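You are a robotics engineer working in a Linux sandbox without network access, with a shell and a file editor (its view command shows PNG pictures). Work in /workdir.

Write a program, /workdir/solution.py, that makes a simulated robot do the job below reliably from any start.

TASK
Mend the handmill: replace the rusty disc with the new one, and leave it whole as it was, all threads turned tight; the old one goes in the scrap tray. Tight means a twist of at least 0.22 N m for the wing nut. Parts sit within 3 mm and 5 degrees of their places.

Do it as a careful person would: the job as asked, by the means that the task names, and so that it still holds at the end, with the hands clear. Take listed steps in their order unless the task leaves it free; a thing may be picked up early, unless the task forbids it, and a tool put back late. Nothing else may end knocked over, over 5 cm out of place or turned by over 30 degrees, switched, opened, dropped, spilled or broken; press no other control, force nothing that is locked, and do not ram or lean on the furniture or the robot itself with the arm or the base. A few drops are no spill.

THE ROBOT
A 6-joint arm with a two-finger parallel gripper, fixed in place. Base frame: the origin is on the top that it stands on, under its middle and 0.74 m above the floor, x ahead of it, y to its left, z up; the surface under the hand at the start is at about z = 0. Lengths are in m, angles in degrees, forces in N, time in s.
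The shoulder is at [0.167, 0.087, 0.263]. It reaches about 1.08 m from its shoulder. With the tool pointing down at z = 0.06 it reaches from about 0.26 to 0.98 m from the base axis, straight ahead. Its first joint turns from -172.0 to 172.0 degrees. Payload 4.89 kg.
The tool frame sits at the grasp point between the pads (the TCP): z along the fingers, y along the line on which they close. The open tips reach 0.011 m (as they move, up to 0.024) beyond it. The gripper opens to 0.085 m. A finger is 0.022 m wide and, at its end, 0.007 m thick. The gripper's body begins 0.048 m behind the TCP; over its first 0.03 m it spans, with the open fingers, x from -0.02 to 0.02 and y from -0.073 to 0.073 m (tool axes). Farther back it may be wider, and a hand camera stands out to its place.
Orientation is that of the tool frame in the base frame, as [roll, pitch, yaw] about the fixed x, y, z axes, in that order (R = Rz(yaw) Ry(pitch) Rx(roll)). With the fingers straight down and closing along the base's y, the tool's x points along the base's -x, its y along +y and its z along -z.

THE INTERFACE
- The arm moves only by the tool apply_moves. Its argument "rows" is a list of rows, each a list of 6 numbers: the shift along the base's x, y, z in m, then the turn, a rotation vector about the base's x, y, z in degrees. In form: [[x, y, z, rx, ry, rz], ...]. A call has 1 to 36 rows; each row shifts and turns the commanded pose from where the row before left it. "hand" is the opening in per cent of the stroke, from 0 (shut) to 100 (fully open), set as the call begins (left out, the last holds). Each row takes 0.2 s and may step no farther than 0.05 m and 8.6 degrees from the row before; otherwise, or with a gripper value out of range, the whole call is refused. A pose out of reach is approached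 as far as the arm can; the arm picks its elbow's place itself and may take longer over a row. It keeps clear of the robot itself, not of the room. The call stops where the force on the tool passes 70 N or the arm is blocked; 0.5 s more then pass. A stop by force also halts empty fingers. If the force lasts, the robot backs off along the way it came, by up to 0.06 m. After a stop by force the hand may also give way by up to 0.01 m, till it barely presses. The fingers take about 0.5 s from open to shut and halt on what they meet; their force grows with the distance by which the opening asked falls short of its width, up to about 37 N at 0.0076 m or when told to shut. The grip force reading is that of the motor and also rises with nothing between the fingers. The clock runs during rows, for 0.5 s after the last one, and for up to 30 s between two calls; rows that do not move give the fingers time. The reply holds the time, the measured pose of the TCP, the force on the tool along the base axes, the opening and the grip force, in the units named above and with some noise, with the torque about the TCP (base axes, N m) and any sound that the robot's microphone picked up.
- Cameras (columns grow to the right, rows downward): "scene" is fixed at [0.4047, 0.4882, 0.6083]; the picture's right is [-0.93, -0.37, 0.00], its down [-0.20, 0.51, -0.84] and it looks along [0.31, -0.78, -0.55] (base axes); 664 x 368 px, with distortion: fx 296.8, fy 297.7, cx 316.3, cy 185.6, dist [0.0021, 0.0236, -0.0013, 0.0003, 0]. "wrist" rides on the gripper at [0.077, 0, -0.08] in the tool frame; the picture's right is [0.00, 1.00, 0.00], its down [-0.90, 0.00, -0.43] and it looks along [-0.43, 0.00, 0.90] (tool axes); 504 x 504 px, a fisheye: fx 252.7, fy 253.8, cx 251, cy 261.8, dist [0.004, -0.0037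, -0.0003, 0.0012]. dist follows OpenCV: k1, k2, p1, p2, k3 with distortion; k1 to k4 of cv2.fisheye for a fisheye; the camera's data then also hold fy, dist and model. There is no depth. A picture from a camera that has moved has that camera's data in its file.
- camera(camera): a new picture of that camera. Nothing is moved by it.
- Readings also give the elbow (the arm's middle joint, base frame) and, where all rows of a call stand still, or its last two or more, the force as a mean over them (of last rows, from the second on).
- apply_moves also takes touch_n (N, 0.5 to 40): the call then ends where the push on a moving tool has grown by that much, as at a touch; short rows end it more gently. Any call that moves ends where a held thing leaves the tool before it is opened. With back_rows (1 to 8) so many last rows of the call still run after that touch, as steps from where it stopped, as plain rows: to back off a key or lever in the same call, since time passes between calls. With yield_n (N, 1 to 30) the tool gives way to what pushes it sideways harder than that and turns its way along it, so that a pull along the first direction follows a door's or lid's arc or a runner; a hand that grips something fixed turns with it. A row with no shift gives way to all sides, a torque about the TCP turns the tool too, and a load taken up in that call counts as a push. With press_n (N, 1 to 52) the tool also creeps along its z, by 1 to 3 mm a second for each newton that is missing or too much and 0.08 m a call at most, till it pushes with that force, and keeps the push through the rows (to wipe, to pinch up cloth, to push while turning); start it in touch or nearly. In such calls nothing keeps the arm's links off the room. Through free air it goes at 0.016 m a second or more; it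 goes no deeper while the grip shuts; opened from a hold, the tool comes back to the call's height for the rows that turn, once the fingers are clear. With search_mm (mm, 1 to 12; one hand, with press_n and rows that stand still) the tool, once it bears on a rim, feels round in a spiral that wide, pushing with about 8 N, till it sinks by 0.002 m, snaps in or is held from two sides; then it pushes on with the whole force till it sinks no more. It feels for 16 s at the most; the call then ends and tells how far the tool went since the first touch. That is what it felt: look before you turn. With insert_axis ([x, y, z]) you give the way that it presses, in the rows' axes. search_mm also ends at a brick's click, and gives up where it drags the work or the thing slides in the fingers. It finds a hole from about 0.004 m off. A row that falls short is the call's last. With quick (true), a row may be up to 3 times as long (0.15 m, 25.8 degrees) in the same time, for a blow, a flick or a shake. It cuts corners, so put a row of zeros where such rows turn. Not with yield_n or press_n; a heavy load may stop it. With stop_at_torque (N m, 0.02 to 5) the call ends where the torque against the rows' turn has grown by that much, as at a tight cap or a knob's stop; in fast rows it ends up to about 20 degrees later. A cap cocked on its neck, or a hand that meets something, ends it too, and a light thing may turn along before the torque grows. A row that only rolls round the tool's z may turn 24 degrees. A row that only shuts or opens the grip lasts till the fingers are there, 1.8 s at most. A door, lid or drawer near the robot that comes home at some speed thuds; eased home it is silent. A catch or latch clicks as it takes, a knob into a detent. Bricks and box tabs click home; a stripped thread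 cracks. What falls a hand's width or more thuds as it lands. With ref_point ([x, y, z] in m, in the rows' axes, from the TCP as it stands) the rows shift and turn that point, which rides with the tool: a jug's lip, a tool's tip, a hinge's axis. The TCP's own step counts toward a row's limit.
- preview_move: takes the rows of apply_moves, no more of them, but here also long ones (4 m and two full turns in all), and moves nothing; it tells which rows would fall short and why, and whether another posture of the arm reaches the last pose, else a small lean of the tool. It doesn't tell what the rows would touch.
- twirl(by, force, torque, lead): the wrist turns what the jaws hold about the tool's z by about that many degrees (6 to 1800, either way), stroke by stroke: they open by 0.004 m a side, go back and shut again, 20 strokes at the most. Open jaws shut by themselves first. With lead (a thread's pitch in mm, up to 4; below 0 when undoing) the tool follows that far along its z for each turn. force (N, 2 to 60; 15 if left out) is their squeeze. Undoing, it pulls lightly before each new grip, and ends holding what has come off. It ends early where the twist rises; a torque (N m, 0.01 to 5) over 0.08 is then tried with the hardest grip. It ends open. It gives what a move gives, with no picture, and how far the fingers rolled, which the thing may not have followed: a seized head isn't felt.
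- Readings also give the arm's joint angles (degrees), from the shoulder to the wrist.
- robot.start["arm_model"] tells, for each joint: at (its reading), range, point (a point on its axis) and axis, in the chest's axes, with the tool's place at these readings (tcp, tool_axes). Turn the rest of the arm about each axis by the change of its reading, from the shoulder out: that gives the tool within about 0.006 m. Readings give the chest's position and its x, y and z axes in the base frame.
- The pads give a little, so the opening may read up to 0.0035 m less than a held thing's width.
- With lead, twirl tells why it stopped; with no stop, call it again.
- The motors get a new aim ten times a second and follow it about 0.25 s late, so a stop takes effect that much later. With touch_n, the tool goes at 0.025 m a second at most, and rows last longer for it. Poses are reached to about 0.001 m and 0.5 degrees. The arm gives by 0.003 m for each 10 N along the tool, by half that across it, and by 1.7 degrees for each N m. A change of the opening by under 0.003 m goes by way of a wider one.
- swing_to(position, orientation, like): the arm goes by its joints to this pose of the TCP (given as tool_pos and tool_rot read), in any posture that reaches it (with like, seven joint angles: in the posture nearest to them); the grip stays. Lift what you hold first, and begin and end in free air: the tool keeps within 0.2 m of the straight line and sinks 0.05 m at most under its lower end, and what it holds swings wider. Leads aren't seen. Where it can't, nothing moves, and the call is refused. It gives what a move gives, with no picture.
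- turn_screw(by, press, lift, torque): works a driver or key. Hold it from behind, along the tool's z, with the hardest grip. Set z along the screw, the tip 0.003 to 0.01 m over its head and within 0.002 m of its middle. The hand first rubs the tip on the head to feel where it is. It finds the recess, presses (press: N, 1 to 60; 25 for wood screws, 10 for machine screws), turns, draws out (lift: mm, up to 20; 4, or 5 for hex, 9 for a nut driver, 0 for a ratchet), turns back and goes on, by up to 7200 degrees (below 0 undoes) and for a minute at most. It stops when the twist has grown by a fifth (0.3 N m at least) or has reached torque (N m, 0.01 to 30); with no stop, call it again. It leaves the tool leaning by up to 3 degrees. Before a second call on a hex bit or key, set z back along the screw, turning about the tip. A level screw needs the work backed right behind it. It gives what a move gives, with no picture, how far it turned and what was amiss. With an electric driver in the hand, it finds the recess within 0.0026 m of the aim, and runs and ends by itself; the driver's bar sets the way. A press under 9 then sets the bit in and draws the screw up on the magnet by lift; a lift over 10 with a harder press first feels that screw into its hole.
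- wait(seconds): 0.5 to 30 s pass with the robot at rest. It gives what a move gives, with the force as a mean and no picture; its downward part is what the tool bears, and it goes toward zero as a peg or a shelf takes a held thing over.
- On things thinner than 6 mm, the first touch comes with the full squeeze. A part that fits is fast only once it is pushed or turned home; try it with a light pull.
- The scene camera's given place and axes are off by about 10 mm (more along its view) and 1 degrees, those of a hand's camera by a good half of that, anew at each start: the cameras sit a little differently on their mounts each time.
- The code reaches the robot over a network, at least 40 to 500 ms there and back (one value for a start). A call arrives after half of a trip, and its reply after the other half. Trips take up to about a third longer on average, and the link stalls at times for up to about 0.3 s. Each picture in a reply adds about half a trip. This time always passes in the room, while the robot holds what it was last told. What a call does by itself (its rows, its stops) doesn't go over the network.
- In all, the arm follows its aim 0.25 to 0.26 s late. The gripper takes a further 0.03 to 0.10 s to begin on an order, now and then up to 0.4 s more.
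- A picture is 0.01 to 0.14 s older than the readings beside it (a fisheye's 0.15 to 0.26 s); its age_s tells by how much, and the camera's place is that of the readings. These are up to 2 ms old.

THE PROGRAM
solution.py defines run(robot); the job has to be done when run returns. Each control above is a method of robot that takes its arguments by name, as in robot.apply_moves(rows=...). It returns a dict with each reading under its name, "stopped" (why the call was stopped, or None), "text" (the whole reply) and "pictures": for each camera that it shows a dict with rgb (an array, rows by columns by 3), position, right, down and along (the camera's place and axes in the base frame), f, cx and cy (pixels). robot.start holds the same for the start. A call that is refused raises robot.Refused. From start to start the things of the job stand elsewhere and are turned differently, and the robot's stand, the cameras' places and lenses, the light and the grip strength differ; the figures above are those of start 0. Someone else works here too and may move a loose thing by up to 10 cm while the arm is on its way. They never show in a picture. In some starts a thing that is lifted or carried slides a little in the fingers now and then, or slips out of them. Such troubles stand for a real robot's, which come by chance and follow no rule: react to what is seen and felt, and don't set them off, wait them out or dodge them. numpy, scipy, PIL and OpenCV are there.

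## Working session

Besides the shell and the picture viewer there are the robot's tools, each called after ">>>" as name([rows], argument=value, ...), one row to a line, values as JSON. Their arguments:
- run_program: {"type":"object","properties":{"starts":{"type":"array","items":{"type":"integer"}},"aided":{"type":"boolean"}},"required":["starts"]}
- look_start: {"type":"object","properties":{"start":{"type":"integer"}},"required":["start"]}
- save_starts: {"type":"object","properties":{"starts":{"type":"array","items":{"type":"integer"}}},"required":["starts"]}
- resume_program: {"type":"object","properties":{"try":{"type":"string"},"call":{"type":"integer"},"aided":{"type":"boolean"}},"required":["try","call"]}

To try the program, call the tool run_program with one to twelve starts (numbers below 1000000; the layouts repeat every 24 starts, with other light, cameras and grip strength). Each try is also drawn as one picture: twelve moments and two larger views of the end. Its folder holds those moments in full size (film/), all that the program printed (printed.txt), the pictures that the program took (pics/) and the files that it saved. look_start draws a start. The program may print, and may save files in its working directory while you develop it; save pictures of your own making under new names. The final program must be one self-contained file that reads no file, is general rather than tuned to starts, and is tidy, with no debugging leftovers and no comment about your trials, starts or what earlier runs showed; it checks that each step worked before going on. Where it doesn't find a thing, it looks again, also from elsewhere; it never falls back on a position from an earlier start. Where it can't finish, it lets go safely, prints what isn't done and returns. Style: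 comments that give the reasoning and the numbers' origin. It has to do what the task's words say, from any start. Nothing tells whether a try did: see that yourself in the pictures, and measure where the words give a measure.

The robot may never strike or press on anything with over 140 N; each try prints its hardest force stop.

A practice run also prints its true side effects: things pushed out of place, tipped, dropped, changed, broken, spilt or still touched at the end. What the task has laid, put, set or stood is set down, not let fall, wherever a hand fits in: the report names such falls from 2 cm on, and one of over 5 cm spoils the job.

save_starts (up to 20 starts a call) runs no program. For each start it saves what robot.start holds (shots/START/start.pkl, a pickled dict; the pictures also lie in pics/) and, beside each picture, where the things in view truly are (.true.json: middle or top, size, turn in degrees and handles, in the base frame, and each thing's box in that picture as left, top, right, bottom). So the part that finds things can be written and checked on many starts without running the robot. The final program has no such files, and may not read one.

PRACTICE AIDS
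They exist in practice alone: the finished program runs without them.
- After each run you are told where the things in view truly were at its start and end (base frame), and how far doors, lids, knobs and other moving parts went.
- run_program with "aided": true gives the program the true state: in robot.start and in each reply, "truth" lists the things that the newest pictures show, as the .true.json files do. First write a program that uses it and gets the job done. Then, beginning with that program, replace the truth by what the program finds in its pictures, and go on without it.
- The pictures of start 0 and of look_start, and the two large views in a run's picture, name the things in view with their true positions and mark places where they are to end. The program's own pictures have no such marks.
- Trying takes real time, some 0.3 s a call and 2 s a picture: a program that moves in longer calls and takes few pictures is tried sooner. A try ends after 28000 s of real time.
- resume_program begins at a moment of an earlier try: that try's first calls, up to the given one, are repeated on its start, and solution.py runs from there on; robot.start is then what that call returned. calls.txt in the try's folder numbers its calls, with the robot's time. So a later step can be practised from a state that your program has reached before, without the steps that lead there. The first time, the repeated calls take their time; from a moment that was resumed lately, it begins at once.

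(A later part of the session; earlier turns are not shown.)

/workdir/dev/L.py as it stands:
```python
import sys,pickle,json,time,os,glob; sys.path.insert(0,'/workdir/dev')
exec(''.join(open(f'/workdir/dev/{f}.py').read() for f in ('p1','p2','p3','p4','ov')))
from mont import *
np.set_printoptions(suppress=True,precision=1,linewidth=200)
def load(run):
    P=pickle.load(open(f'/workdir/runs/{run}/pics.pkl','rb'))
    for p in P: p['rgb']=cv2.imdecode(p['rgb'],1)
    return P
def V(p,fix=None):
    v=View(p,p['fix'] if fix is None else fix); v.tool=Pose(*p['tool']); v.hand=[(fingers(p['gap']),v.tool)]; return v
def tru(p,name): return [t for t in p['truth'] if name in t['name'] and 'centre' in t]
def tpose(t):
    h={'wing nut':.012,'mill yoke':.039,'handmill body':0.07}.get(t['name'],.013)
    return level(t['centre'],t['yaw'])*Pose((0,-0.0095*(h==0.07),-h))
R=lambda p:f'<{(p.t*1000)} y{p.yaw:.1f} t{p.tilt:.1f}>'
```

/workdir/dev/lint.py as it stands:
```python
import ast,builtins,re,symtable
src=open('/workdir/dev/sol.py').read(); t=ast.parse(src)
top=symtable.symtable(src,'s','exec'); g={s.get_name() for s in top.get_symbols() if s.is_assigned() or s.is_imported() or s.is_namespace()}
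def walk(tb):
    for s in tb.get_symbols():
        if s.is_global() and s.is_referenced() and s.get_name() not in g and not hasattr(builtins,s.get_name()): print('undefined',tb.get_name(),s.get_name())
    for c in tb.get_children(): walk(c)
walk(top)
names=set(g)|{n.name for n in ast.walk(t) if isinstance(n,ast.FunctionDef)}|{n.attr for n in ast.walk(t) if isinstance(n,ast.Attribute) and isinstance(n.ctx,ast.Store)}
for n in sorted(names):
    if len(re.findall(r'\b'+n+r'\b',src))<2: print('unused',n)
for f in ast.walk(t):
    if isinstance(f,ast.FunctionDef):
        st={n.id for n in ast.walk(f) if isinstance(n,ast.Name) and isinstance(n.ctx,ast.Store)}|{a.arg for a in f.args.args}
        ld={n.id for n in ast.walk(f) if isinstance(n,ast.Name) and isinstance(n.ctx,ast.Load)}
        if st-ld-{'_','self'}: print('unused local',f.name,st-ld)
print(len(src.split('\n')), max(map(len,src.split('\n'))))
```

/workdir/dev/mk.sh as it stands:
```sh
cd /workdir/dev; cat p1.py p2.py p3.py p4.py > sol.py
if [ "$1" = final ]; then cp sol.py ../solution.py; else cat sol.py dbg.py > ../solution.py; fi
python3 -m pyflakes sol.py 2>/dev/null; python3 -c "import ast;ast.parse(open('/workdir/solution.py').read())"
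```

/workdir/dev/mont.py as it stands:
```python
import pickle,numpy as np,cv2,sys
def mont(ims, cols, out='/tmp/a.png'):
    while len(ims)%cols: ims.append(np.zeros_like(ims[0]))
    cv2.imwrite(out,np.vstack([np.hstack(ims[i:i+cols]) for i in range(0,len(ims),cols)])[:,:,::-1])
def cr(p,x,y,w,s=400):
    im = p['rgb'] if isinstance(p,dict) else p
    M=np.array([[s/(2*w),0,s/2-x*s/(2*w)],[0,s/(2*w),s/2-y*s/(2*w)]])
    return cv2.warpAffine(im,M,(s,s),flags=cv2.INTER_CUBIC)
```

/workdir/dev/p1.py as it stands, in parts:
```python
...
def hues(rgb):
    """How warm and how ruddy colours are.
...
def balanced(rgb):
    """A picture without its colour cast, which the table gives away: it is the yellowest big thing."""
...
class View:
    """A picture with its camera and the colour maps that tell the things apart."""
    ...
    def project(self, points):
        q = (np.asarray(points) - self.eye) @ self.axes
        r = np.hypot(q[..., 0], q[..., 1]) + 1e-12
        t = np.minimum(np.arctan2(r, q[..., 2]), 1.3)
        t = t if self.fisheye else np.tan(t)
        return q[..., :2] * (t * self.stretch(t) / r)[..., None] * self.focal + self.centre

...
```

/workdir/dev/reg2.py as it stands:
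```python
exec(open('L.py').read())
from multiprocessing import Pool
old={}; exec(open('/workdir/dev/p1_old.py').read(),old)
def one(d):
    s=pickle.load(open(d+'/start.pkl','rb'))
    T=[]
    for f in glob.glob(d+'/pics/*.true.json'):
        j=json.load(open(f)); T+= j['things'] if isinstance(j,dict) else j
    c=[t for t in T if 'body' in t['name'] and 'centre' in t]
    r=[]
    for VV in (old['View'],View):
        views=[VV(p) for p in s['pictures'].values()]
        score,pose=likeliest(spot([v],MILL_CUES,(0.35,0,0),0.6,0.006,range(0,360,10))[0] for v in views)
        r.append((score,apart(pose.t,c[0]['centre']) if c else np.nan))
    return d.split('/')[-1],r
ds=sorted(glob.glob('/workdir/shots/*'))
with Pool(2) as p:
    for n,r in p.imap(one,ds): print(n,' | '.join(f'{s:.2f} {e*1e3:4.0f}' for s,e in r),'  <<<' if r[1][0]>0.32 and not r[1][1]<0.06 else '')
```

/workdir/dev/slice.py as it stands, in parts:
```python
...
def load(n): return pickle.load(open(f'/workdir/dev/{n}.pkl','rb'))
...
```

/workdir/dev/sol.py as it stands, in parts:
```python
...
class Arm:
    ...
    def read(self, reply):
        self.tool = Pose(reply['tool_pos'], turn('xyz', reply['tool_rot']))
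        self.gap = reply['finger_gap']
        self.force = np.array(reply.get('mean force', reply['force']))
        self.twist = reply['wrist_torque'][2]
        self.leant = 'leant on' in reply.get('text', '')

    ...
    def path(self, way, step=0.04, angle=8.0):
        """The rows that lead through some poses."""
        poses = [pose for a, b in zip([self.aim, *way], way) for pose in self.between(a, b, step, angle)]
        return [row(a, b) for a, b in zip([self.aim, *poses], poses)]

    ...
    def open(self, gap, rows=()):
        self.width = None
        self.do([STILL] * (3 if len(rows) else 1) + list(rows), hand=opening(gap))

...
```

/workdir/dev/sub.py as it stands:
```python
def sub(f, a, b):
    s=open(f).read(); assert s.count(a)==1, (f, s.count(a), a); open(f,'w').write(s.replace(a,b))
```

View /tmp/a.png

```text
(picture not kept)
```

```bash
cd /workdir/dev; OMP_NUM_THREADS=1 timeout 570 python3 reg2.py > /tmp/r2.txt; wc -l /tmp/r2.txt; sort -k5,5n /tmp/r2.txt | head -8; echo; sort -k6,6nr /tmp/r2.txt | head -6; grep '<<<' /tmp/r2.txt
```

```text
122 /tmp/r2.txt
15 0.45    6 | 0.45    6 
5041 0.45   21 | 0.45   21 
1 0.46   20 | 0.46   20 
35 0.47   15 | 0.47   15 
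5038 0.47   12 | 0.47   12 
5063 0.48   13 | 0.48   13 
5097 0.48   19 | 0.48   19 
5100 0.48   28 | 0.48   28 

5044 0.53   39 | 0.53   39 
29 0.51   37 | 0.51   37 
5045 0.50   37 | 0.50   37 
5033 0.58   33 | 0.58   33 
5015 0.51   32 | 0.51   32 
5093 0.51   32 | 0.51   32 
```

```bash
cd /workdir/dev; cat > /tmp/a.py <<'E'
exec(open('L.py').read())
out={}
for d in sorted(glob.glob('/workdir/shots/*'))+sorted(glob.glob('/workdir/runs/*')):
    n=d.split('/')[-1].split('start')[-1]
    f=d+'/pics/000_wrist.png'
    if n in out or not os.path.exists(f): continue
    im=cv2.imread(f)[:,:,::-1].astype('f4'); bl=balanced(cv2.GaussianBlur(im,(0,0),.6)); w,ru=hues(bl)
    wood=(abs(w-.63)<.15)&(ru<-0.01); wood=ndimage.binary_erosion(wood,iterations=2)
    g=im.mean(2); br=np.median(g[wood]); sat=(im[wood][:,0]>=254).mean()
    c=np.log(im[...,0]+4)-np.log(im[...,2]+4); noise=np.median(abs(c-cv2.GaussianBlur(c,(0,0),2))[wood])
    l=np.log(g+4); sh=np.percentile(abs(l-cv2.GaussianBlur(l,(0,0),1))[60:300,100:400],99.5)/np.percentile(abs(l-cv2.GaussianBlur(l,(0,0),4))[60:300,100:400],99.5)
    out[n]=(br,sat,noise,sh)
print(len(out))
for k,name in enumerate(('bright','saturated','chroma noise','sharp')):
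    s=sorted(out,key=lambda n:out[n][k]); print(name,[f'{n}:{out[n][k]:.3g}' for n in s[:5]],'med %.3g'%out[s[len(s)//2]][k],[f'{n}:{out[n][k]:.3g}' for n in s[-5:]])
E
python3 /tmp/a.py
```

```text
199
bright ['1056:84.7', '5074:87.3', '1025:87.7', '1032:88.3', '1037:89.7'] med 120 ['5028:155', '3023:156', '5100:156', '1:165', '3012:165']
saturated ['0:0', '11:0', '12:0', '13:0', '14:0'] med 0 ['4013:0.0143', '41:0.0199', '2020:0.0205', '3023:0.0273', '1:0.0567']
chroma noise ['14:0.00921', '4010:0.0094', '5099:0.00971', '1070:0.00975', '23:0.00981'] med 0.0138 ['5046:0.0178', '33:0.018', '34:0.0182', '26:0.0194', '4014:0.0251']
sharp ['4010:0.21', '3000:0.222', '5013:0.223', '1070:0.232', '5099:0.237'] med 0.354 ['5035:0.512', '26:0.514', '2016:0.514', '34:0.525', '4014:0.531']
```

```bash
cd /workdir/dev; cp dbg.py dbg_plain.py; python3 - <<'E'
import pickle
for n in (5011,5016,5023,5067):
    print(n,pickle.load(open(f'/workdir/shots/{n}/start.pkl','rb'))['tool_pos'])
E
cat > /tmp/e.py <<'E'
import sys,pickle; sys.path.insert(0,'/workdir/dev')
from sub import sub
C={}
for n,c in ((5011,(-.42,-.04)),(5016,(-.42,.04)),(5023,(.45,-.04)),(5067,(.45,.05))):
    C[tuple(round(float(x),2) for x in pickle.load(open(f'/workdir/shots/{n}/start.pkl','rb'))['tool_pos'])]=c
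open('dbg.py','a').write(f'''

_C = {C}
_vinit = View.__init__
def _vinit2(v, picture, fix=np.zeros(6)):
    t = _S['job'].robot.start['tool_pos']
    for k, (c, g) in _C.items():
        if np.abs(np.array(k) - t).max() < 0.006:
            picture = dict(picture); picture['rgb'] = np.clip(picture['rgb'] * np.exp([c / 2, -g, -c / 2]), 0, 255).round().astype('u1')
            if not _S.get('said'): print('synthetic cast', c, g); _S['said'] = 1
    _vinit(v, picture, fix)
View.__init__ = _vinit2
''')
E
python3 /tmp/e.py; sh mk.sh; python3 lint.py
```

```text
5011 [0.3615, -0.3261, 0.3685]
5016 [0.4406, -0.168, 0.3003]
5023 [0.4746, 0.2514, 0.3706]
5067 [0.1195, -0.5558, 0.365]
unused __call__
unused __mul__
unused run
1442 109
```

>>> run_program(starts=[4014,26,5024,5042,5011,5016,5023,5067], aided=true)

```text
start 4014: the program ran to its end; ended at 1026 s after 645 calls; force stops 0; side effects: none; picture: runs/047_start4014/film.png
truly, at the start (base frame, m): handmill body middle [0.307, 0.162, 0.07], turned -127.0 degrees; new disc middle [0.37, 0.434, 0.023], turned 79.0 degrees; mill yoke middle [0.299, 0.168, 0.117], turned -127.0 degrees; wing nut middle [0.337, 0.219, 0.14], turned -127.0 degrees; wing nut middle [0.261, 0.117, 0.14], turned -127.0 degrees; rusty disc middle [0.299, 0.168, 0.099], turned -127.0 degrees; scrap tray top [0.283, -0.161, 0.004], turned -99.0 degrees
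truly, at the end (base frame, m): handmill body middle [0.306, 0.163, 0.07], turned -126.0 degrees; new disc middle [0.298, 0.168, 0.099], turned 54.0 degrees; mill yoke middle [0.298, 0.17, 0.117], turned -126.0 degrees; wing nut middle [0.336, 0.22, 0.14], turned 62.0 degrees; wing nut middle [0.26, 0.117, 0.14], turned 44.0 degrees; rusty disc middle [0.297, -0.165, 0.017], turned 91.0 degrees; scrap tray top [0.283, -0.161, 0.004], turned -99.0 degrees; mill parts board middle [0.229, 0.496, 0.005], turned -97.0 degrees
The wing nut has slipped and is fetched again.
A wing nut is turned tight with 0.67 N m.
A wing nut is turned tight with 0.64 N m.
The mill is mended.
t 1025.5 calls 645

start 26: the program ran to its end; ended at 854 s after 437 calls; force stops 0; side effects: none; picture: runs/047_start26/film.png
truly, at the start (base frame, m): handmill body middle [0.164, 0.495, 0.07], turned 45.0 degrees; new disc middle [0.041, 0.358, 0.013], turned 9.0 degrees; mill yoke middle [0.171, 0.488, 0.117], turned 45.0 degrees; wing nut middle [0.126, 0.443, 0.14], turned 45.0 degrees; wing nut middle [0.217, 0.533, 0.14], turned 45.0 degrees; rusty disc middle [0.171, 0.488, 0.099], turned 45.0 degrees; scrap tray top [0.333, 0.689, 0.004], turned 18.0 degrees
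truly, at the end (base frame, m): handmill body middle [0.164, 0.494, 0.07], turned 45.0 degrees; new disc middle [0.171, 0.488, 0.099], turned -46.0 degrees; mill yoke middle [0.171, 0.488, 0.117], turned 44.0 degrees; wing nut middle [0.125, 0.442, 0.14], turned 105.0 degrees; wing nut middle [0.216, 0.532, 0.14], turned -80.0 degrees; rusty disc middle [0.334, 0.689, 0.017], turned 60.0 degrees; scrap tray top [0.333, 0.689, 0.004], turned 18.0 degrees; scrap tray middle [0.333, 0.689, 0.014], turned 18.0 degrees; mill leaflet middle [0.12, 0.926, 0.133], turned 38.0 degrees
A wing nut is turned tight with 0.55 N m.
A wing nut is turned tight with 0.64 N m.
The mill is mended.
t 853.4 calls 437

start 5024: the program ran to its end; ended at 849 s after 502 calls; force stops 0; side effects: none; picture: runs/047_start5024/film.png
truly, at the start (base frame, m): handmill body middle [0.36, -0.213, 0.07], turned 142.0 degrees; new disc middle [0.772, -0.344, 0.023], turned -100.0 degrees; mill yoke middle [0.366, -0.205, 0.117], turned 142.0 degrees; wing nut middle [0.416, -0.244, 0.14], turned 142.0 degrees; wing nut middle [0.315, -0.165, 0.14], turned 142.0 degrees; rusty disc middle [0.366, -0.205, 0.099], turned 142.0 degrees; scrap tray top [0.072, -0.278, 0.004], turned -170.0 degrees; scrap tray middle [0.072, -0.278, 0.014], turned -170.0 degrees; mill leaflet middle [0.06, -0.55, 0.133], turned 174.0 degrees
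truly, at the end (base frame, m): handmill body middle [0.359, -0.212, 0.07], turned 142.0 degrees; new disc middle [0.365, -0.204, 0.099], turned -128.0 degrees; mill yoke middle [0.366, -0.205, 0.117], turned 142.0 degrees; wing nut middle [0.416, -0.244, 0.14], turned 165.0 degrees; wing nut middle [0.315, -0.165, 0.14], turned -16.0 degrees; rusty disc middle [0.102, -0.288, 0.017], turned 94.0 degrees; scrap tray top [0.072, -0.278, 0.004], turned -170.0 degrees; scrap tray middle [0.072, -0.278, 0.014], turned -170.0 degrees; mill leaflet middle [0.06, -0.55, 0.133], turned 174.0 degrees
A wing nut is turned tight with 0.57 N m.
A wing nut is turned tight with 0.54 N m.
The mill is mended.
t 848.6 calls 502

start 5042: the program ran to its end; ended at 852 s after 436 calls; force stops 0; side effects: none; picture: runs/047_start5042/film.png
truly, at the start (base frame, m): handmill body middle [0.166, 0.496, 0.07], turned 45.0 degrees; new disc middle [0.043, 0.36, 0.013], turned 9.0 degrees; mill yoke middle [0.173, 0.489, 0.117], turned 45.0 degrees; wing nut middle [0.127, 0.444, 0.14], turned 45.0 degrees; wing nut middle [0.218, 0.534, 0.14], turned 45.0 degrees; rusty disc middle [0.173, 0.489, 0.099], turned 45.0 degrees; scrap tray top [0.335, 0.69, 0.004], turned 18.0 degrees; mill leaflet middle [0.122, 0.927, 0.133], turned 38.0 degrees; mill parts board middle [-0.141, 0.286, 0.005], turned 45.0 degrees
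truly, at the end (base frame, m): handmill body middle [0.165, 0.495, 0.07], turned 45.0 degrees; new disc middle [0.172, 0.489, 0.099], turned 45.0 degrees; mill yoke middle [0.172, 0.488, 0.117], turned 45.0 degrees; wing nut middle [0.127, 0.443, 0.14], turned 104.0 degrees; wing nut middle [0.218, 0.534, 0.14], turned -81.0 degrees; rusty disc middle [0.334, 0.688, 0.017], turned 56.0 degrees; scrap tray top [0.335, 0.69, 0.004], turned 18.0 degrees; scrap tray middle [0.335, 0.69, 0.014], turned 18.0 degrees; mill leaflet middle [0.122, 0.927, 0.133], turned 38.0 degrees
A wing nut is turned tight with 0.62 N m.
A wing nut is turned tight with 0.55 N m.
The mill is mended.
t 851.9 calls 436

start 5011: the program ran to its end; ended at 726 s after 432 calls; force stops 0; side effects: none; picture: runs/047_start5011/film.png
truly, at the start (base frame, m): handmill body middle [0.377, -0.199, 0.07], turned 166.0 degrees; new disc middle [0.647, -0.35, 0.023], turned 99.0 degrees; mill yoke middle [0.38, -0.19, 0.117], turned 166.0 degrees; wing nut middle [0.442, -0.206, 0.14], turned 166.0 degrees; wing nut middle [0.318, -0.174, 0.14], turned 166.0 degrees; rusty disc middle [0.38, -0.19, 0.099], turned 166.0 degrees; scrap tray top [0.126, -0.281, 0.004], turned 175.0 degrees; scrap tray middle [0.126, -0.281, 0.014], turned 175.0 degrees
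truly, at the end (base frame, m): handmill body middle [0.377, -0.199, 0.07], turned 165.0 degrees; new disc middle [0.38, -0.189, 0.099], turned 75.0 degrees; mill yoke middle [0.38, -0.189, 0.117], turned 166.0 degrees; wing nut middle [0.441, -0.205, 0.14], turned 172.0 degrees; wing nut middle [0.317, -0.173, 0.14], turned -19.0 degrees; rusty disc middle [0.126, -0.283, 0.017], turned 90.0 degrees; scrap tray top [0.126, -0.281, 0.004], turned 175.0 degrees; scrap tray middle [0.126, -0.281, 0.014], turned 175.0 degrees; mill leaflet middle [0.07, -0.538, 0.133], turned 164.0 degrees
synthetic cast -0.42 -0.04
A wing nut is turned tight with 0.72 N m.
A wing nut is turned tight with 0.70 N m.
The mill is mended.
t 725.5 calls 432

start 5016: the program ran to its end; ended at 995 s after 535 calls; force stops 0; side effects: none; picture: runs/047_start5016/film.png
truly, at the start (base frame, m): handmill body middle [0.326, -0.073, 0.07], turned -172.0 degrees; new disc middle [0.732, 0.078, 0.023], turned 100.0 degrees; mill yoke middle [0.325, -0.064, 0.117], turned -172.0 degrees; wing nut middle [0.388, -0.054, 0.14], turned -172.0 degrees; wing nut middle [0.261, -0.073, 0.14], turned -172.0 degrees; rusty disc middle [0.325, -0.064, 0.099], turned -172.0 degrees; scrap tray top [0.109, -0.283, 0.004], turned -164.0 degrees; mill leaflet middle [0.314, -0.506, 0.133], turned -136.0 degrees; mill parts board middle [0.669, 0.076, 0.005], turned -113.0 degrees
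truly, at the end (base frame, m): handmill body middle [0.327, -0.073, 0.07], turned -170.0 degrees; new disc middle [0.325, -0.063, 0.099], turned 100.0 degrees; mill yoke middle [0.326, -0.063, 0.117], turned -170.0 degrees; wing nut middle [0.388, -0.053, 0.14], turned -166.0 degrees; wing nut middle [0.262, -0.074, 0.14], turned -9.0 degrees; rusty disc middle [0.115, -0.28, 0.017], turned 30.0 degrees; scrap tray top [0.109, -0.283, 0.004], turned -164.0 degrees; mill parts board middle [0.669, 0.076, 0.005], turned -113.0 degrees
synthetic cast -0.42 0.04
A wing nut is turned tight with 0.59 N m.
A wing nut is turned tight with 0.71 N m.
The mill is mended.
t 994.6 calls 535

start 5023: the program ran to its end; ended at 858 s after 495 calls; force stops 0; side effects: none; picture: runs/047_start5023/film.png
truly, at the start (base frame, m): handmill body middle [0.49, -0.143, 0.07], turned -39.0 degrees; new disc middle [0.429, 0.105, 0.021], turned 102.0 degrees; mill yoke middle [0.484, -0.151, 0.117], turned -39.0 degrees; wing nut middle [0.434, -0.111, 0.14], turned -39.0 degrees; wing nut middle [0.534, -0.191, 0.14], turned -39.0 degrees; rusty disc middle [0.484, -0.151, 0.099], turned -39.0 degrees; scrap tray top [0.714, -0.36, 0.004], turned -65.0 degrees; mill parts board middle [0.33, 0.229, 0.005], turned -25.0 degrees
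truly, at the end (base frame, m): handmill body middle [0.489, -0.143, 0.07], turned -39.0 degrees; new disc middle [0.483, -0.151, 0.099], turned -39.0 degrees; mill yoke middle [0.484, -0.152, 0.117], turned -39.0 degrees; wing nut middle [0.433, -0.11, 0.14], turned 5.0 degrees; wing nut middle [0.533, -0.191, 0.14], turned 176.0 degrees; rusty disc middle [0.715, -0.361, 0.017], turned -30.0 degrees; scrap tray top [0.714, -0.36, 0.004], turned -65.0 degrees; mill leaflet middle [0.851, -0.107, 0.133], turned -37.0 degrees; scrap tray middle [0.714, -0.36, 0.014], turned -65.0 degrees
synthetic cast 0.45 -0.04
The yoke has slipped and is fetched again.
A wing nut is turned tight with 0.53 N m.
A wing nut is turned tight with 0.51 N m.
The mill is mended.
t 858.1 calls 495

start 5067: the program ran to its end; ended at 788 s after 436 calls; force stops 0; side effects: none; picture: runs/047_start5067/film.png
truly, at the start (base frame, m): handmill body middle [0.275, -0.312, 0.07], turned -92.0 degrees; new disc middle [0.403, -0.05, 0.023], turned -170.0 degrees; mill yoke middle [0.265, -0.312, 0.117], turned -92.0 degrees; wing nut middle [0.268, -0.248, 0.14], turned -92.0 degrees; wing nut middle [0.262, -0.376, 0.14], turned -92.0 degrees; rusty disc middle [0.265, -0.312, 0.099], turned -92.0 degrees; scrap tray top [0.219, -0.594, 0.004], turned -61.0 degrees; scrap tray middle [0.219, -0.594, 0.014], turned -61.0 degrees
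truly, at the end (base frame, m): handmill body middle [0.275, -0.312, 0.07], turned -92.0 degrees; new disc middle [0.264, -0.311, 0.099], turned 178.0 degrees; mill yoke middle [0.264, -0.311, 0.117], turned -93.0 degrees; wing nut middle [0.267, -0.248, 0.14], turned -37.0 degrees; wing nut middle [0.262, -0.376, 0.14], turned 139.0 degrees; rusty disc middle [0.218, -0.593, 0.017], turned -90.0 degrees; scrap tray top [0.219, -0.594, 0.004], turned -61.0 degrees; mill leaflet middle [0.568, -0.525, 0.133], turned -94.0 degrees; scrap tray middle [0.219, -0.594, 0.014], turned -61.0 degrees
synthetic cast 0.45 0.05
A wing nut is turned tight with 0.64 N m.
A wing nut is turned tight with 0.72 N m.
The mill is mended.
t 787.5 calls 436
```

```bash
cd /workdir/dev; cat sum.py; python3 sum.py 047 | cut -c1-200 | head -150
```

```text
import sys,re,glob
for d in sorted(glob.glob(f'/workdir/runs/{sys.argv[1]}_*')):
    L=open(d+'/log.txt').read().split('\n'); tw=[]
    for i,l in enumerate(L):
        if 'run_down:' in l and 'True' in l:
            m=re.search(r'T\[.*?, .*?, (.*?)\]',L[i-1]); tw.append(float(m[1]))
    F=max(max(abs(float(x)) for x in m[1].split()) for l in L if (m:=re.search(r' F\[(.*?)\]',l)))
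    bad=[' '.join(l.split()[1:3]) for l in L if re.match(r'\d+s (close_on|sits_well|fit_part|screw_on|unscrew|scrap|set_down|start_thread):.* False',l)]
    lost=[l.split('lose: ')[1][:9] for l in L if 's lose:' in l]
    print(d[-4:],tw,'Fmax',F,'leant' if any('leant' in l for l in L) else '',[w for w in ('thud','crack') if any(w in l for l in L)],'lost',lost,bad)
rt26 [0.55, 0.64] Fmax 9.8  [] lost [] []
4014 [0.67, 0.64] Fmax 14.0  ['thud'] lost ['wing nut '] ['start_thread: wing', 'screw_on: wing']
5011 [0.72, 0.7] Fmax 8.3  [] lost [] []
5016 [0.59, 0.71] Fmax 15.6  [] lost [] []
5023 [0.53, 0.51] Fmax 9.1  [] lost ['yoke [([0'] ['fit_part: new', 'sits_well: new']
5024 [0.57, 0.54] Fmax 11.1  [] lost [] ['sits_well: wing', 'start_thread: wing', 'screw_on: wing', 'sits_well: wing']
5042 [0.62, 0.55] Fmax 9.7  [] lost [] []
5067 [0.64, 0.72] Fmax 9.1  [] lost [] []
```

```bash
cd /workdir/runs; for s in 4014 5024 5016; do echo "== $s"; grep -v '^  #' 047_start$s/log.txt | grep -vE '^    fit|free_place|run_down|move:|close_on.*True|set_down.*True|take:.*True' | cut -c1-170; done
```

```text
== 4014
1s find_mill:  <290.0 162.0 0.0 y-130.0 t0.0>
35s map_table:  
35s survey: fix [ 6.   6.7 -1.  -6.7  3.3 -5.7] tray <291.0 -150.0 0.0 y80.0 t0.0> new <366.0 438.0 5.0 y0.0 t0.0>
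44s locate_mill: <299.2 167.9 0.0 y-126.9 t0.0> err [-0.2  0.2 -0. ] 0.1
60s locate_mill: <306.8 175.5 0.0 y-129.2 t0.0> err [-1.9 -0.5  0. ] -0.2
76s locate_mill: <310.0 175.7 0.0 y-129.5 t0.0> err [-0.7  0.6  0. ] -0.5
76s slide_mill:  
76s make_room:  
81s locate_mill: <310.0 175.8 0.0 y-129.6 t0.0> err [-0.7  0.8  0. ] -0.6
85s nut_on: <350.5 225.2 128.2 y-128.6 t0.0> err [-0.5  0.2  0.2] yaw 0.4 truetilt 0
196s unscrew: wing nut True
196s sits_well: wing nut True held <0.0 0.0 27.9 y90.0 t180.0> share 0.84 held:err [-0.2 -0.3 -3.3] yaw -2.6 truetilt 0
208s park: wing nut True
213s locate_mill: <310.4 176.0 0.0 y-129.4 t0.0> err [-0.2 -0.1  0. ] -0.4
217s nut_on: <269.2 127.0 126.1 y-128.7 t0.0> err [-0.8  1.  -1.9] yaw 0.3 truetilt 0
329s unscrew: wing nut True
329s sits_well: wing nut True held <0.0 0.0 25.5 y90.0 t180.0> share 0.85 held:err [-1.   0.  -1.4] yaw -1.1 truetilt 0
342s park: wing nut True
348s locate_mill: <309.1 176.2 0.0 y-130.2 t0.0> err [-0.7  1.   0. ] -0.2
357s sits_well: yoke True held <-0.0 -0.0 85.1 y90.0 t180.0> share 0.69 held:err [ 0.   0.5 -0.8] yaw -0.1 truetilt 0
367s park: yoke True
371s locate_mill: <308.3 176.1 0.0 y-130.4 t0.0> err [-1.4  0.9  0. ] -0.4
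389s locate_tray:  
400s locate_tray:  
404s make_out: <296.3 -164.5 5.0 y0.0 t0.0> 0.95
404s locate: rusty disc <296.3 -164.5 5.0 y0.0 t0.0> err [-0.7  0.5  1. ] yaw -1.0 truetilt 0
404s scrap: rusty disc True
412s locate_mill: <311.5 176.9 0.0 y-129.2 t0.0> err [1.8 1.9 0. ] 0.8
418s make_out: <369.5 434.4 7.7 y-11.4 t0.0> 1.00
418s locate: new disc <369.5 434.4 7.7 y-11.4 t0.0> err [-0.5  0.4 -2.3] yaw -0.4 truetilt 0
432s sits_well: new disc True held <0.2 -0.0 34.1 y-0.0 t180.0> share 0.87 held:err [ 0.   0.5 -2.7] yaw -0.2 truetilt 0
436s sink:  0.01002652279165503
440s sink:  0.011826522791655025
449s sink:  -0.0022734772083449623
457s excess: new disc 0.0004430988705741157
457s fit_part: new disc True
460s locate_mill: <311.5 176.5 0.0 y-129.1 t0.0> err [1.9 1.5 0. ] 0.9
460s square_up:  
464s locate_mill: <311.6 176.4 0.0 y-129.0 t0.0> err [2.  1.4 0. ] 1.0
468s make_out: <530.8 280.5 -1.8 y60.0 t0.0> 0.71
468s locate: yoke <530.8 280.5 -1.8 y-120.0 t0.0> err [-0.2  0.5 -1.8] yaw -0.0 truetilt 0
481s sits_well: yoke True held <-0.0 0.0 84.9 y90.0 t180.0> share 0.64 held:err [-0.9  0.1 -1.9] yaw 0.0 truetilt 0
484s sink:  0.05866873964371211
495s sink:  -0.0012312603562878721
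502s excess: yoke -0.00030000000000002247
502s fit_part: yoke True
505s locate_mill: <310.3 177.2 0.0 y-130.1 t0.0> err [0.6 2.1 0. ] -0.1
511s make_out: <485.7 475.5 -3.0 y102.0 t0.0> 0.91
511s locate: wing nut <485.7 475.5 -3.0 y-78.0 t0.0> err [-1.3 -0.5 -3. ] yaw -0.0 truetilt 0
523s start_thread RAISED Slipped 
523s screw_on RAISED Slipped 
524s lose: wing nut [([0.483, 0.305, 0.012], 98.0, 180), ([0.432, 0.555, 0.012], -60.0, 0)]
528s locate_mill: <309.7 177.4 0.0 y-130.1 t0.0> err [-0.1  2.3  0. ] -0.1
534s make_out: <431.2 554.4 -1.8 y120.1 t0.0> 0.00
534s make_out: <426.6 554.3 24.6 y119.9 t180.0> 0.24
534s make_out: <485.7 475.5 -3.0 y-78.0 t0.0> 0.00
538s make_out: <482.6 304.9 9.2 y100.3 t0.0> 0.63
538s make_out: <487.8 301.0 14.4 y64.1 t90.0> 0.27
538s make_out: <482.7 305.2 21.8 y97.0 t180.0> 0.95
543s make_out: <482.4 305.3 10.4 y89.9 t0.0> 0.64
543s make_out: <482.5 305.4 23.2 y97.8 t180.0> 0.97
543s locate: wing nut <482.5 305.4 23.2 y-82.2 t180.0> err [-0.5  0.4 -0.8] yaw -0.2 truetilt 180
553s take: wing nut False
553s sits_well: wing nut True held <-1.9 -0.0 3.1 y90.0 t30.0> share 0.85 held:err [-0.2 -0.8 -1.3] yaw 0.3 truetilt 179
566s park: wing nut True
572s locate_mill: <309.2 177.2 0.0 y-130.2 t0.0> err [-0.5  2.1 -0. ] -0.2
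577s make_out: <543.9 257.0 4.2 y155.7 t0.0> 0.21
577s make_out: <543.1 267.5 10.4 y159.3 t110.0> 0.85
577s locate: wing nut <543.1 267.5 10.4 y159.3 t110.0> err [-1.   0.9 -0.7] yaw 0.3 truetilt 113
587s take: wing nut False
587s sits_well: wing nut True held <-16.1 0.0 12.7 y90.0 t70.0> share 0.68 held:err [ 0.3  0.4 -0.8] yaw 0.6 truetilt 113
595s park: wing nut True
601s locate_mill: <310.1 177.2 0.0 y-130.0 t0.0> err [ 0.4  2.1 -0. ] 0.0
606s make_out: <549.4 250.1 1.7 y120.7 t0.0> 0.35
606s make_out: <548.5 258.5 8.3 y160.7 t92.2> 0.93
606s locate: wing nut <548.5 258.5 8.3 y160.7 t92.2> err [-0.3  0.1 -0.2] yaw 0.7 truetilt 90
616s take: wing nut False
616s sits_well: wing nut True held <-8.4 0.0 26.5 y82.3 t117.8> share 0.54 held:err [-0.2  0.1 -1. ] yaw 1.1 truetilt 91
631s park: wing nut True
639s locate_mill: <311.5 176.9 0.0 y-128.5 t0.0> err [ 1.9  2.  -0. ] 1.5
645s make_out: <355.1 655.2 1.3 y99.7 t0.0> 0.91
645s locate: wing nut <355.1 655.2 1.3 y99.7 t0.0> err [-0.9  0.2  1.3] yaw -0.3 truetilt 0
662s sits_well: wing nut True held <0.6 0.0 29.2 y90.0 t180.0> share 0.83 held:err [ 0.5  0.  -2.7] yaw 0.0 truetilt 2
679s start_thread: wing nut True
781s screw_on: wing nut True
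785s locate_mill: <311.9 177.3 0.0 y-128.3 t0.0> err [ 2.3  2.4 -0. ] 1.7
791s make_out: <431.5 555.4 -2.3 y120.1 t0.0> 0.91
791s locate: wing nut <431.5 555.4 -2.3 y-59.9 t0.0> err [-0.5  0.4 -2.3] yaw 0.1 truetilt 0
808s sits_well: wing nut True held <1.0 0.0 25.2 y-90.0 t180.0> share 0.90 held:err [-0.6  0.  -2.4] yaw -0.6 truetilt 1
826s start_thread: wing nut False
827s screw_on: wing nut False
827s sits_well: wing nut True held <1.0 0.0 25.2 y-90.0 t180.0> share 0.27 held:err [ 2.6  0.1 -8.2] yaw -0.2 truetilt 19
840s park: wing nut True
845s locate_mill: <311.1 177.2 0.0 y-129.8 t0.0> err [ 1.4  2.1 -0. ] 0.2
852s make_out: <445.4 479.2 -1.3 y99.8 t0.0> 0.90
852s locate: wing nut <445.4 479.2 -1.3 y99.8 t0.0> err [-0.6  0.2 -1.3] yaw -0.2 truetilt 0
867s sits_well: wing nut True held <0.5 -0.0 25.6 y-90.0 t180.0> share 0.82 held:err [-0.5 -0.1 -1.4] yaw 0.5 truetilt 1
885s start_thread: wing nut True
986s screw_on: wing nut True
991s locate_mill: <311.8 177.6 0.0 y-128.9 t0.0> err [ 2.1  2.7 -0. ] 1.1
1008s locate_mill: <300.2 170.5 0.0 y-125.7 t0.0> err [ 1.9  1.9 -0. ] 0.3
1008s slide_mill:  
1011s nut_on: <336.5 221.2 129.9 y-38.3 t0.0> err [0.5 1.2 1.9] yaw 79.7 truetilt 0
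1022s nut_on: <262.0 118.5 127.5 y44.0 t0.0> err [ 2.   1.5 -0.5] yaw -0.0 truetilt 0
1022s put_back:  
1026s withdraw:  
== 5024
1s find_mill:  <374.0 -186.0 0.0 y140.0 t0.0>
37s map_table:  
37s survey: fix [  6.8  -4.9  -7.9   2.9  -4.1 -10.5] tray <81.0 -272.0 0.0 y10.0 t0.0> new <778.0 -346.0 5.0 y0.0 t0.0>
47s locate_mill: <365.5 -204.9 0.0 y142.1 t0.0> err [-0.3  0.6  0. ] 0.1
47s make_room:  
51s locate_mill: <365.6 -205.0 0.0 y142.1 t0.0> err [-0.3  0.5 -0. ] 0.1
56s nut_on: <416.5 -244.9 127.6 y142.4 t0.0> err [ 0.5 -0.9 -0.4] yaw 0.4 truetilt 0
169s unscrew: wing nut True
169s sits_well: wing nut True held <0.0 0.0 27.8 y90.0 t180.0> share 0.76 held:err [-0.7  0.1 -2.6] yaw -2.8 truetilt 0
181s park: wing nut True
188s locate_mill: <365.2 -204.5 0.0 y142.1 t0.0> err [-0.6  1.  -0. ] 0.1
191s nut_on: <314.4 -165.0 128.2 y142.2 t0.0> err [-0.6 -0.   0.2] yaw 0.2 truetilt 0
306s unscrew: wing nut True
306s sits_well: wing nut True held <0.0 0.0 25.5 y90.0 t180.0> share 0.52 held:err [ 0.3  0.3 -0.2] yaw -8.2 truetilt 0
319s park: wing nut True
326s locate_mill: <364.9 -204.4 0.0 y142.1 t0.0> err [ 0.1  0.1 -0. ] 0.1
335s sits_well: yoke True held <0.4 0.0 84.8 y90.0 t180.0> share 0.74 held:err [-0.4  0.3 -1. ] yaw -0.1 truetilt 0
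346s park: yoke True
352s locate_mill: <364.9 -204.4 0.0 y142.2 t0.0> err [ 0.1  0.1 -0. ] 0.2
364s locate_tray:  
379s locate_tray:  
384s make_out: <102.4 -288.2 5.0 y0.0 t0.0> 0.94
384s locate: rusty disc <102.4 -288.2 5.0 y180.0 t0.0> err [ 0.4 -0.2  1. ] yaw -4.0 truetilt 0
384s scrap: rusty disc True
390s locate_mill: <365.2 -204.8 0.0 y142.2 t0.0> err [ 0.4 -0.3 -0. ] 0.2
396s make_out: <771.4 -344.3 10.8 y-9.5 t0.0> 0.98
396s locate: new disc <771.4 -344.3 10.8 y-9.5 t0.0> err [-0.6 -0.3  0.8] yaw 0.5 truetilt 0
412s sits_well: new disc True held <0.1 0.0 38.1 y-90.0 t180.0> share 1.00 held:err [-0.3  0.1  0.3] yaw 3.1 truetilt 0
417s sink:  0.005358327445300182
421s sink:  0.013058327445300166
431s sink:  -4.167255469982034e-05
439s excess: new disc 0.00034309887057409894
439s fit_part: new disc True
443s locate_mill: <365.0 -204.7 0.0 y142.1 t0.0> err [ 0.2 -0.2  0. ] 0.1
457s locate_mill: <365.0 -204.7 0.0 y142.2 t0.0> err [ 0.2 -0.2  0. ] 0.2
457s square_up:  
461s locate_mill: <365.0 -204.7 0.0 y142.1 t0.0> err [ 0.2 -0.2  0. ] 0.1
467s make_out: <455.5 -431.3 0.1 y140.2 t0.0> 0.83
467s locate: yoke <455.5 -431.3 0.1 y140.2 t0.0> err [-0.5  0.7  0.1] yaw 0.2 truetilt 0
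481s sits_well: yoke True held <-0.1 -0.0 84.5 y90.0 t180.0> share 0.75 held:err [-0.1 -0.5 -0.4] yaw -0.2 truetilt 0
489s sink:  0.0002027176493280547
497s excess: yoke -0.00020000000000000573
497s fit_part: yoke True
500s locate_mill: <365.6 -204.4 0.0 y141.8 t0.0> err [0.7 0.1 0. ] -0.2
506s make_out: <635.8 -212.1 9.7 y43.1 t0.0> 0.76
506s locate: wing nut <635.8 -212.1 9.7 y-136.9 t0.0> err [-1.2 -0.1 -0.3] yaw 0.1 truetilt 0
521s sits_well: wing nut False held <-0.8 0.0 32.0 y90.0 t180.0> share 0.75 held:err [-0.   0.9 -3.8] yaw -0.5 truetilt 0
521s start_thread: wing nut False
524s screw_on: wing nut False
524s sits_well: wing nut False held <-0.8 0.0 32.0 y90.0 t180.0> share 0.73 held:err [ 0.2  1.  -4.2] yaw -0.5 truetilt 0
535s park: wing nut True
542s locate_mill: <365.5 -204.6 0.0 y141.8 t0.0> err [ 0.6 -0.1  0. ] -0.2
547s make_out: <636.4 -213.5 10.2 y40.4 t0.0> 0.78
547s locate: wing nut <636.4 -213.5 10.2 y-139.6 t0.0> err [-0.6  0.5  0.2] yaw 0.4 truetilt 0
562s sits_well: wing nut True held <0.1 0.0 24.3 y90.0 t180.0> share 0.75 held:err [-0.7  0.6 -0. ] yaw 0.4 truetilt 2
578s start_thread: wing nut True
682s screw_on: wing nut True
686s locate_mill: <365.8 -204.1 0.0 y141.8 t0.0> err [0.9 0.4 0. ] -0.2
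693s make_out: <719.6 -167.2 10.6 y55.6 t0.0> 0.77
693s locate: wing nut <719.6 -167.2 10.6 y-124.4 t0.0> err [-0.4 -0.2  0.6] yaw -0.4 truetilt 0
709s sits_well: wing nut True held <-0.4 0.0 25.3 y-90.0 t180.0> share 0.70 held:err [ 0.5 -0.7  1.1] yaw -0.2 truetilt 1
725s start_thread: wing nut True
827s screw_on: wing nut True
831s locate_mill: <365.7 -204.2 0.0 y141.9 t0.0> err [0.8 0.4 0. ] -0.1
831s slide_mill:  
837s nut_on: <416.3 -243.7 127.5 y164.7 t0.0> err [ 0.3  0.3 -0.5] yaw -0.3 truetilt 0
843s nut_on: <315.2 -164.8 128.8 y163.8 t0.0> err [0.2 0.2 0.8] yaw -0.2 truetilt 0
843s put_back:  
849s withdraw:  
== 5016
1s find_mill:  <332.0 -48.0 0.0 y-170.0 t0.0>
42s map_table:  
42s survey: fix [-1.7  3.9 -3.6 -0.   7.2 -2.1] tray <118.0 -279.0 0.0 y10.0 t0.0> new <740.0 80.0 5.0 y0.0 t0.0>
53s locate_mill: <325.0 -64.2 0.0 y-171.6 t0.0> err [ 0.4 -0.6 -0. ] 0.4
76s locate_mill: <354.2 -71.3 0.0 y-173.8 t0.0> err [0.2 0.2 0. ] 0.2
96s locate_mill: <354.2 -71.2 0.0 y-173.8 t0.0> err [ 0.3  0.3 -0. ] 0.2
116s locate_mill: <354.0 -71.5 0.0 y-173.8 t0.0> err [-0.   0.1 -0. ] 0.2
135s locate_mill: <353.8 -71.5 0.0 y-173.8 t0.0> err [-0.1  0.  -0. ] 0.2
155s locate_mill: <354.7 -72.8 0.0 y-173.9 t0.0> err [ 0.7  0.7 -0. ] 0.1
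155s slide_mill:  
155s make_room:  
160s locate_mill: <354.6 -72.9 0.0 y-173.9 t0.0> err [ 0.6  0.6 -0. ] 0.1
165s nut_on: <418.5 -66.4 128.2 y-172.6 t0.0> err [ 0.5 -0.4  0.2] yaw 1.4 truetilt 0
282s unscrew: wing nut True
282s sits_well: wing nut True held <0.0 0.0 25.5 y90.0 t180.0> share 0.81 held:err [-0.3  1.2 -1. ] yaw -2.1 truetilt 0
295s park: wing nut True
302s locate_mill: <354.1 -72.1 0.0 y-174.0 t0.0> err [ 0.1  0.5 -0. ] 0.0
308s nut_on: <290.7 -78.9 127.1 y-173.8 t0.0> err [ 0.7  0.1 -0.9] yaw 0.2 truetilt 0
431s unscrew: wing nut True
431s sits_well: wing nut True held <0.0 0.0 25.5 y90.0 t180.0> share 0.85 held:err [-0.3 -0.1  0.1] yaw -2.3 truetilt 0
445s park: wing nut True
454s locate_mill: <353.5 -71.6 0.0 y-174.3 t0.0> err [ 0.4  1.  -0. ] -0.3
466s sits_well: yoke True held <0.9 -0.0 85.0 y90.0 t180.0> share 0.79 held:err [0.2 0.8 0.2] yaw -0.2 truetilt 0
478s park: yoke True
484s locate_mill: <353.6 -72.0 0.0 y-174.5 t0.0> err [ 0.5  0.5 -0. ] -0.5
498s locate_tray:  
515s locate_tray:  
521s make_out: <114.1 -280.5 0.0 y0.0 t0.0> 0.96
521s locate: rusty disc <114.1 -280.5 0.0 y0.0 t0.0> err [-0.9 -0.5 -4. ] yaw 15.0 truetilt 0
521s scrap: rusty disc True
528s locate_mill: <353.8 -71.5 0.0 y-174.3 t0.0> err [ 0.8  1.1 -0. ] -0.3
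536s make_out: <732.8 78.1 10.3 y10.4 t0.0> 1.00
536s locate: new disc <732.8 78.1 10.3 y10.4 t0.0> err [0.8 0.1 0.3] yaw 0.4 truetilt 0
554s sits_well: new disc True held <-0.3 0.0 33.9 y180.0 t180.0> share 1.00 held:err [-0.1 -0.8  0.3] yaw -0.2 truetilt 0
559s sink:  0.012797922317946853
564s sink:  0.0003979223179468444
573s excess: new disc 0.00024309887057410995
573s fit_part: new disc True
577s locate_mill: <353.9 -71.7 0.0 y-174.3 t0.0> err [ 0.8  0.9 -0. ] -0.3
577s square_up:  
582s locate_mill: <353.9 -71.7 0.0 y-174.2 t0.0> err [ 0.9  0.9 -0. ] -0.2
589s make_out: <553.6 -213.1 -0.3 y-0.1 t0.0> 0.81
589s locate: yoke <553.6 -213.1 -0.3 y179.9 t0.0> err [ 0.6  0.9 -0.3] yaw -0.1 truetilt 0
607s sits_well: yoke True held <-0.2 -0.0 84.7 y90.0 t180.0> share 0.78 held:err [-0.1  1.  -0.8] yaw 0.0 truetilt 0
615s sink:  7.725803733840686e-05
623s excess: yoke -0.0002999999999999947
623s fit_part: yoke True
629s locate_mill: <354.1 -71.9 0.0 y-174.6 t0.0> err [ 1.   0.6 -0. ] -0.6
637s make_out: <563.1 56.2 9.8 y62.0 t0.0> 0.84
637s locate: wing nut <563.1 56.2 9.8 y-118.0 t0.0> err [-0.9  0.2 -0.2] yaw 0.0 truetilt 0
654s sits_well: wing nut True held <-0.0 0.0 25.9 y90.0 t180.0> share 0.85 held:err [-0.8  0.3 -0.4] yaw 0.1 truetilt 1
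673s start_thread: wing nut True
783s screw_on: wing nut True
788s locate_mill: <354.3 -71.5 0.0 y-174.2 t0.0> err [ 1.3  1.  -0. ] -0.2
796s make_out: <592.9 151.7 8.4 y81.8 t0.0> 0.82
796s locate: wing nut <592.9 151.7 8.4 y-98.2 t0.0> err [ 0.9  0.7 -1.6] yaw -0.2 truetilt 0
813s sits_well: wing nut True held <0.2 -0.0 25.7 y-90.0 t180.0> share 0.67 held:err [-0.2  0.5 -1.8] yaw 0.1 truetilt 3
831s start_thread: wing nut True
946s screw_on: wing nut True
950s locate_mill: <354.0 -71.6 0.0 y-174.0 t0.0> err [ 1.   0.9 -0. ] -0.0
972s locate_mill: <326.2 -64.1 0.0 y-170.0 t0.0> err [ 0.8 -0.4 -0. ] 0.0
972s slide_mill:  
978s nut_on: <388.9 -53.0 128.4 y-166.8 t0.0> err [0.9 0.  0.4] yaw -0.8 truetilt 0
990s nut_on: <263.1 -74.8 128.9 y-9.4 t0.0> err [ 1.1 -0.8  0.9] yaw -0.4 truetilt 0
990s put_back:  
995s withdraw:  
```

```bash
cd /workdir/dev; cat ov.py; grep -B1 'locate_mill:' ../runs/047_start4014/log.txt | grep fit | awk '{print $NF}' | tr '\n' ' '; cat > /tmp/a.py <<'E'
exec(open('L.py').read())
P=load('047_start4014')
idx=[i for i,p in enumerate(P) if 'locate_mill' in p['tag']]
print([(i,round(P[i]['time'])) for i in idx])
i=[i for i in idx if 780<P[i]['time']<786]
ims=[]
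g=lambda m:np.dstack([np.clip(m*255,0,255).astype('u1')]*3)
for k in i:
    v=V(P[k]); m=tpose(tru(P[k],'body')[0]); c=v.project(m((0,0,0.08)))
    ims+=[cr(P[k],*c,140,700),cr(g(v.tint[...,0]/50+.2),*c,140,700)]
mont(ims,2)
E
python3 /tmp/a.py
```

```text
def overlay(v,parts,pose,others=(),size=500,pad=10):
    scene=[(s,pose*p) for s,p in parts]+list(others)+v.hand
    P,out=outline(v,scene,len(parts)); px=v.project(P); e,ok=edges(v,px,out,3)
    a=v.project(np.vstack([q(s.corners) for ss,q in scene[:len(parts)] for s in ss]))
    c=(a.min(0)+a.max(0))/2; w=(a.max(0)-a.min(0)).max()/2+pad; s=size/(2*w)
    im=cv2.warpAffine(v.picture['rgb'],np.array([[s,0,size/2-c[0]*s],[0,s,size/2-c[1]*s]]),(size,size),flags=cv2.INTER_CUBIC)
    im=np.clip(255*(im/255.)**0.7,0,255).astype(np.uint8)
    for p,ee,o in zip(px,e,ok):
        q=((p-c)*s+size/2).round().astype(int)
        cv2.circle(im,tuple(map(int,q)),0,(255,0,255) if not o else (0,255,0) if abs(ee)<1 else (255,0,0) if ee<0 else (0,90,255),-1)
    return im
0.53 0.49 0.47 0.47 0.48 0.50 0.51 0.51 0.58 0.56 0.43 0.45 0.43 0.44 0.54 0.54 0.41 0.53 0.51 [(9, 42), (10, 44), (11, 59), (12, 60), (13, 75), (14, 76), (15, 79), (16, 81), (20, 212), (21, 213), (25, 347), (26, 348), (28, 370), (29, 371), (34, 411), (35, 412), (39, 459), (40, 460), (41, 462), (42, 464), (46, 504), (47, 505), (50, 527), (51, 528), (59, 570), (60, 572), (64, 599), (65, 601), (69, 637), (70, 639), (74, 783), (75, 785), (80, 844), (81, 845), (85, 990), (86, 991), (87, 1006), (88, 1008)]
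```

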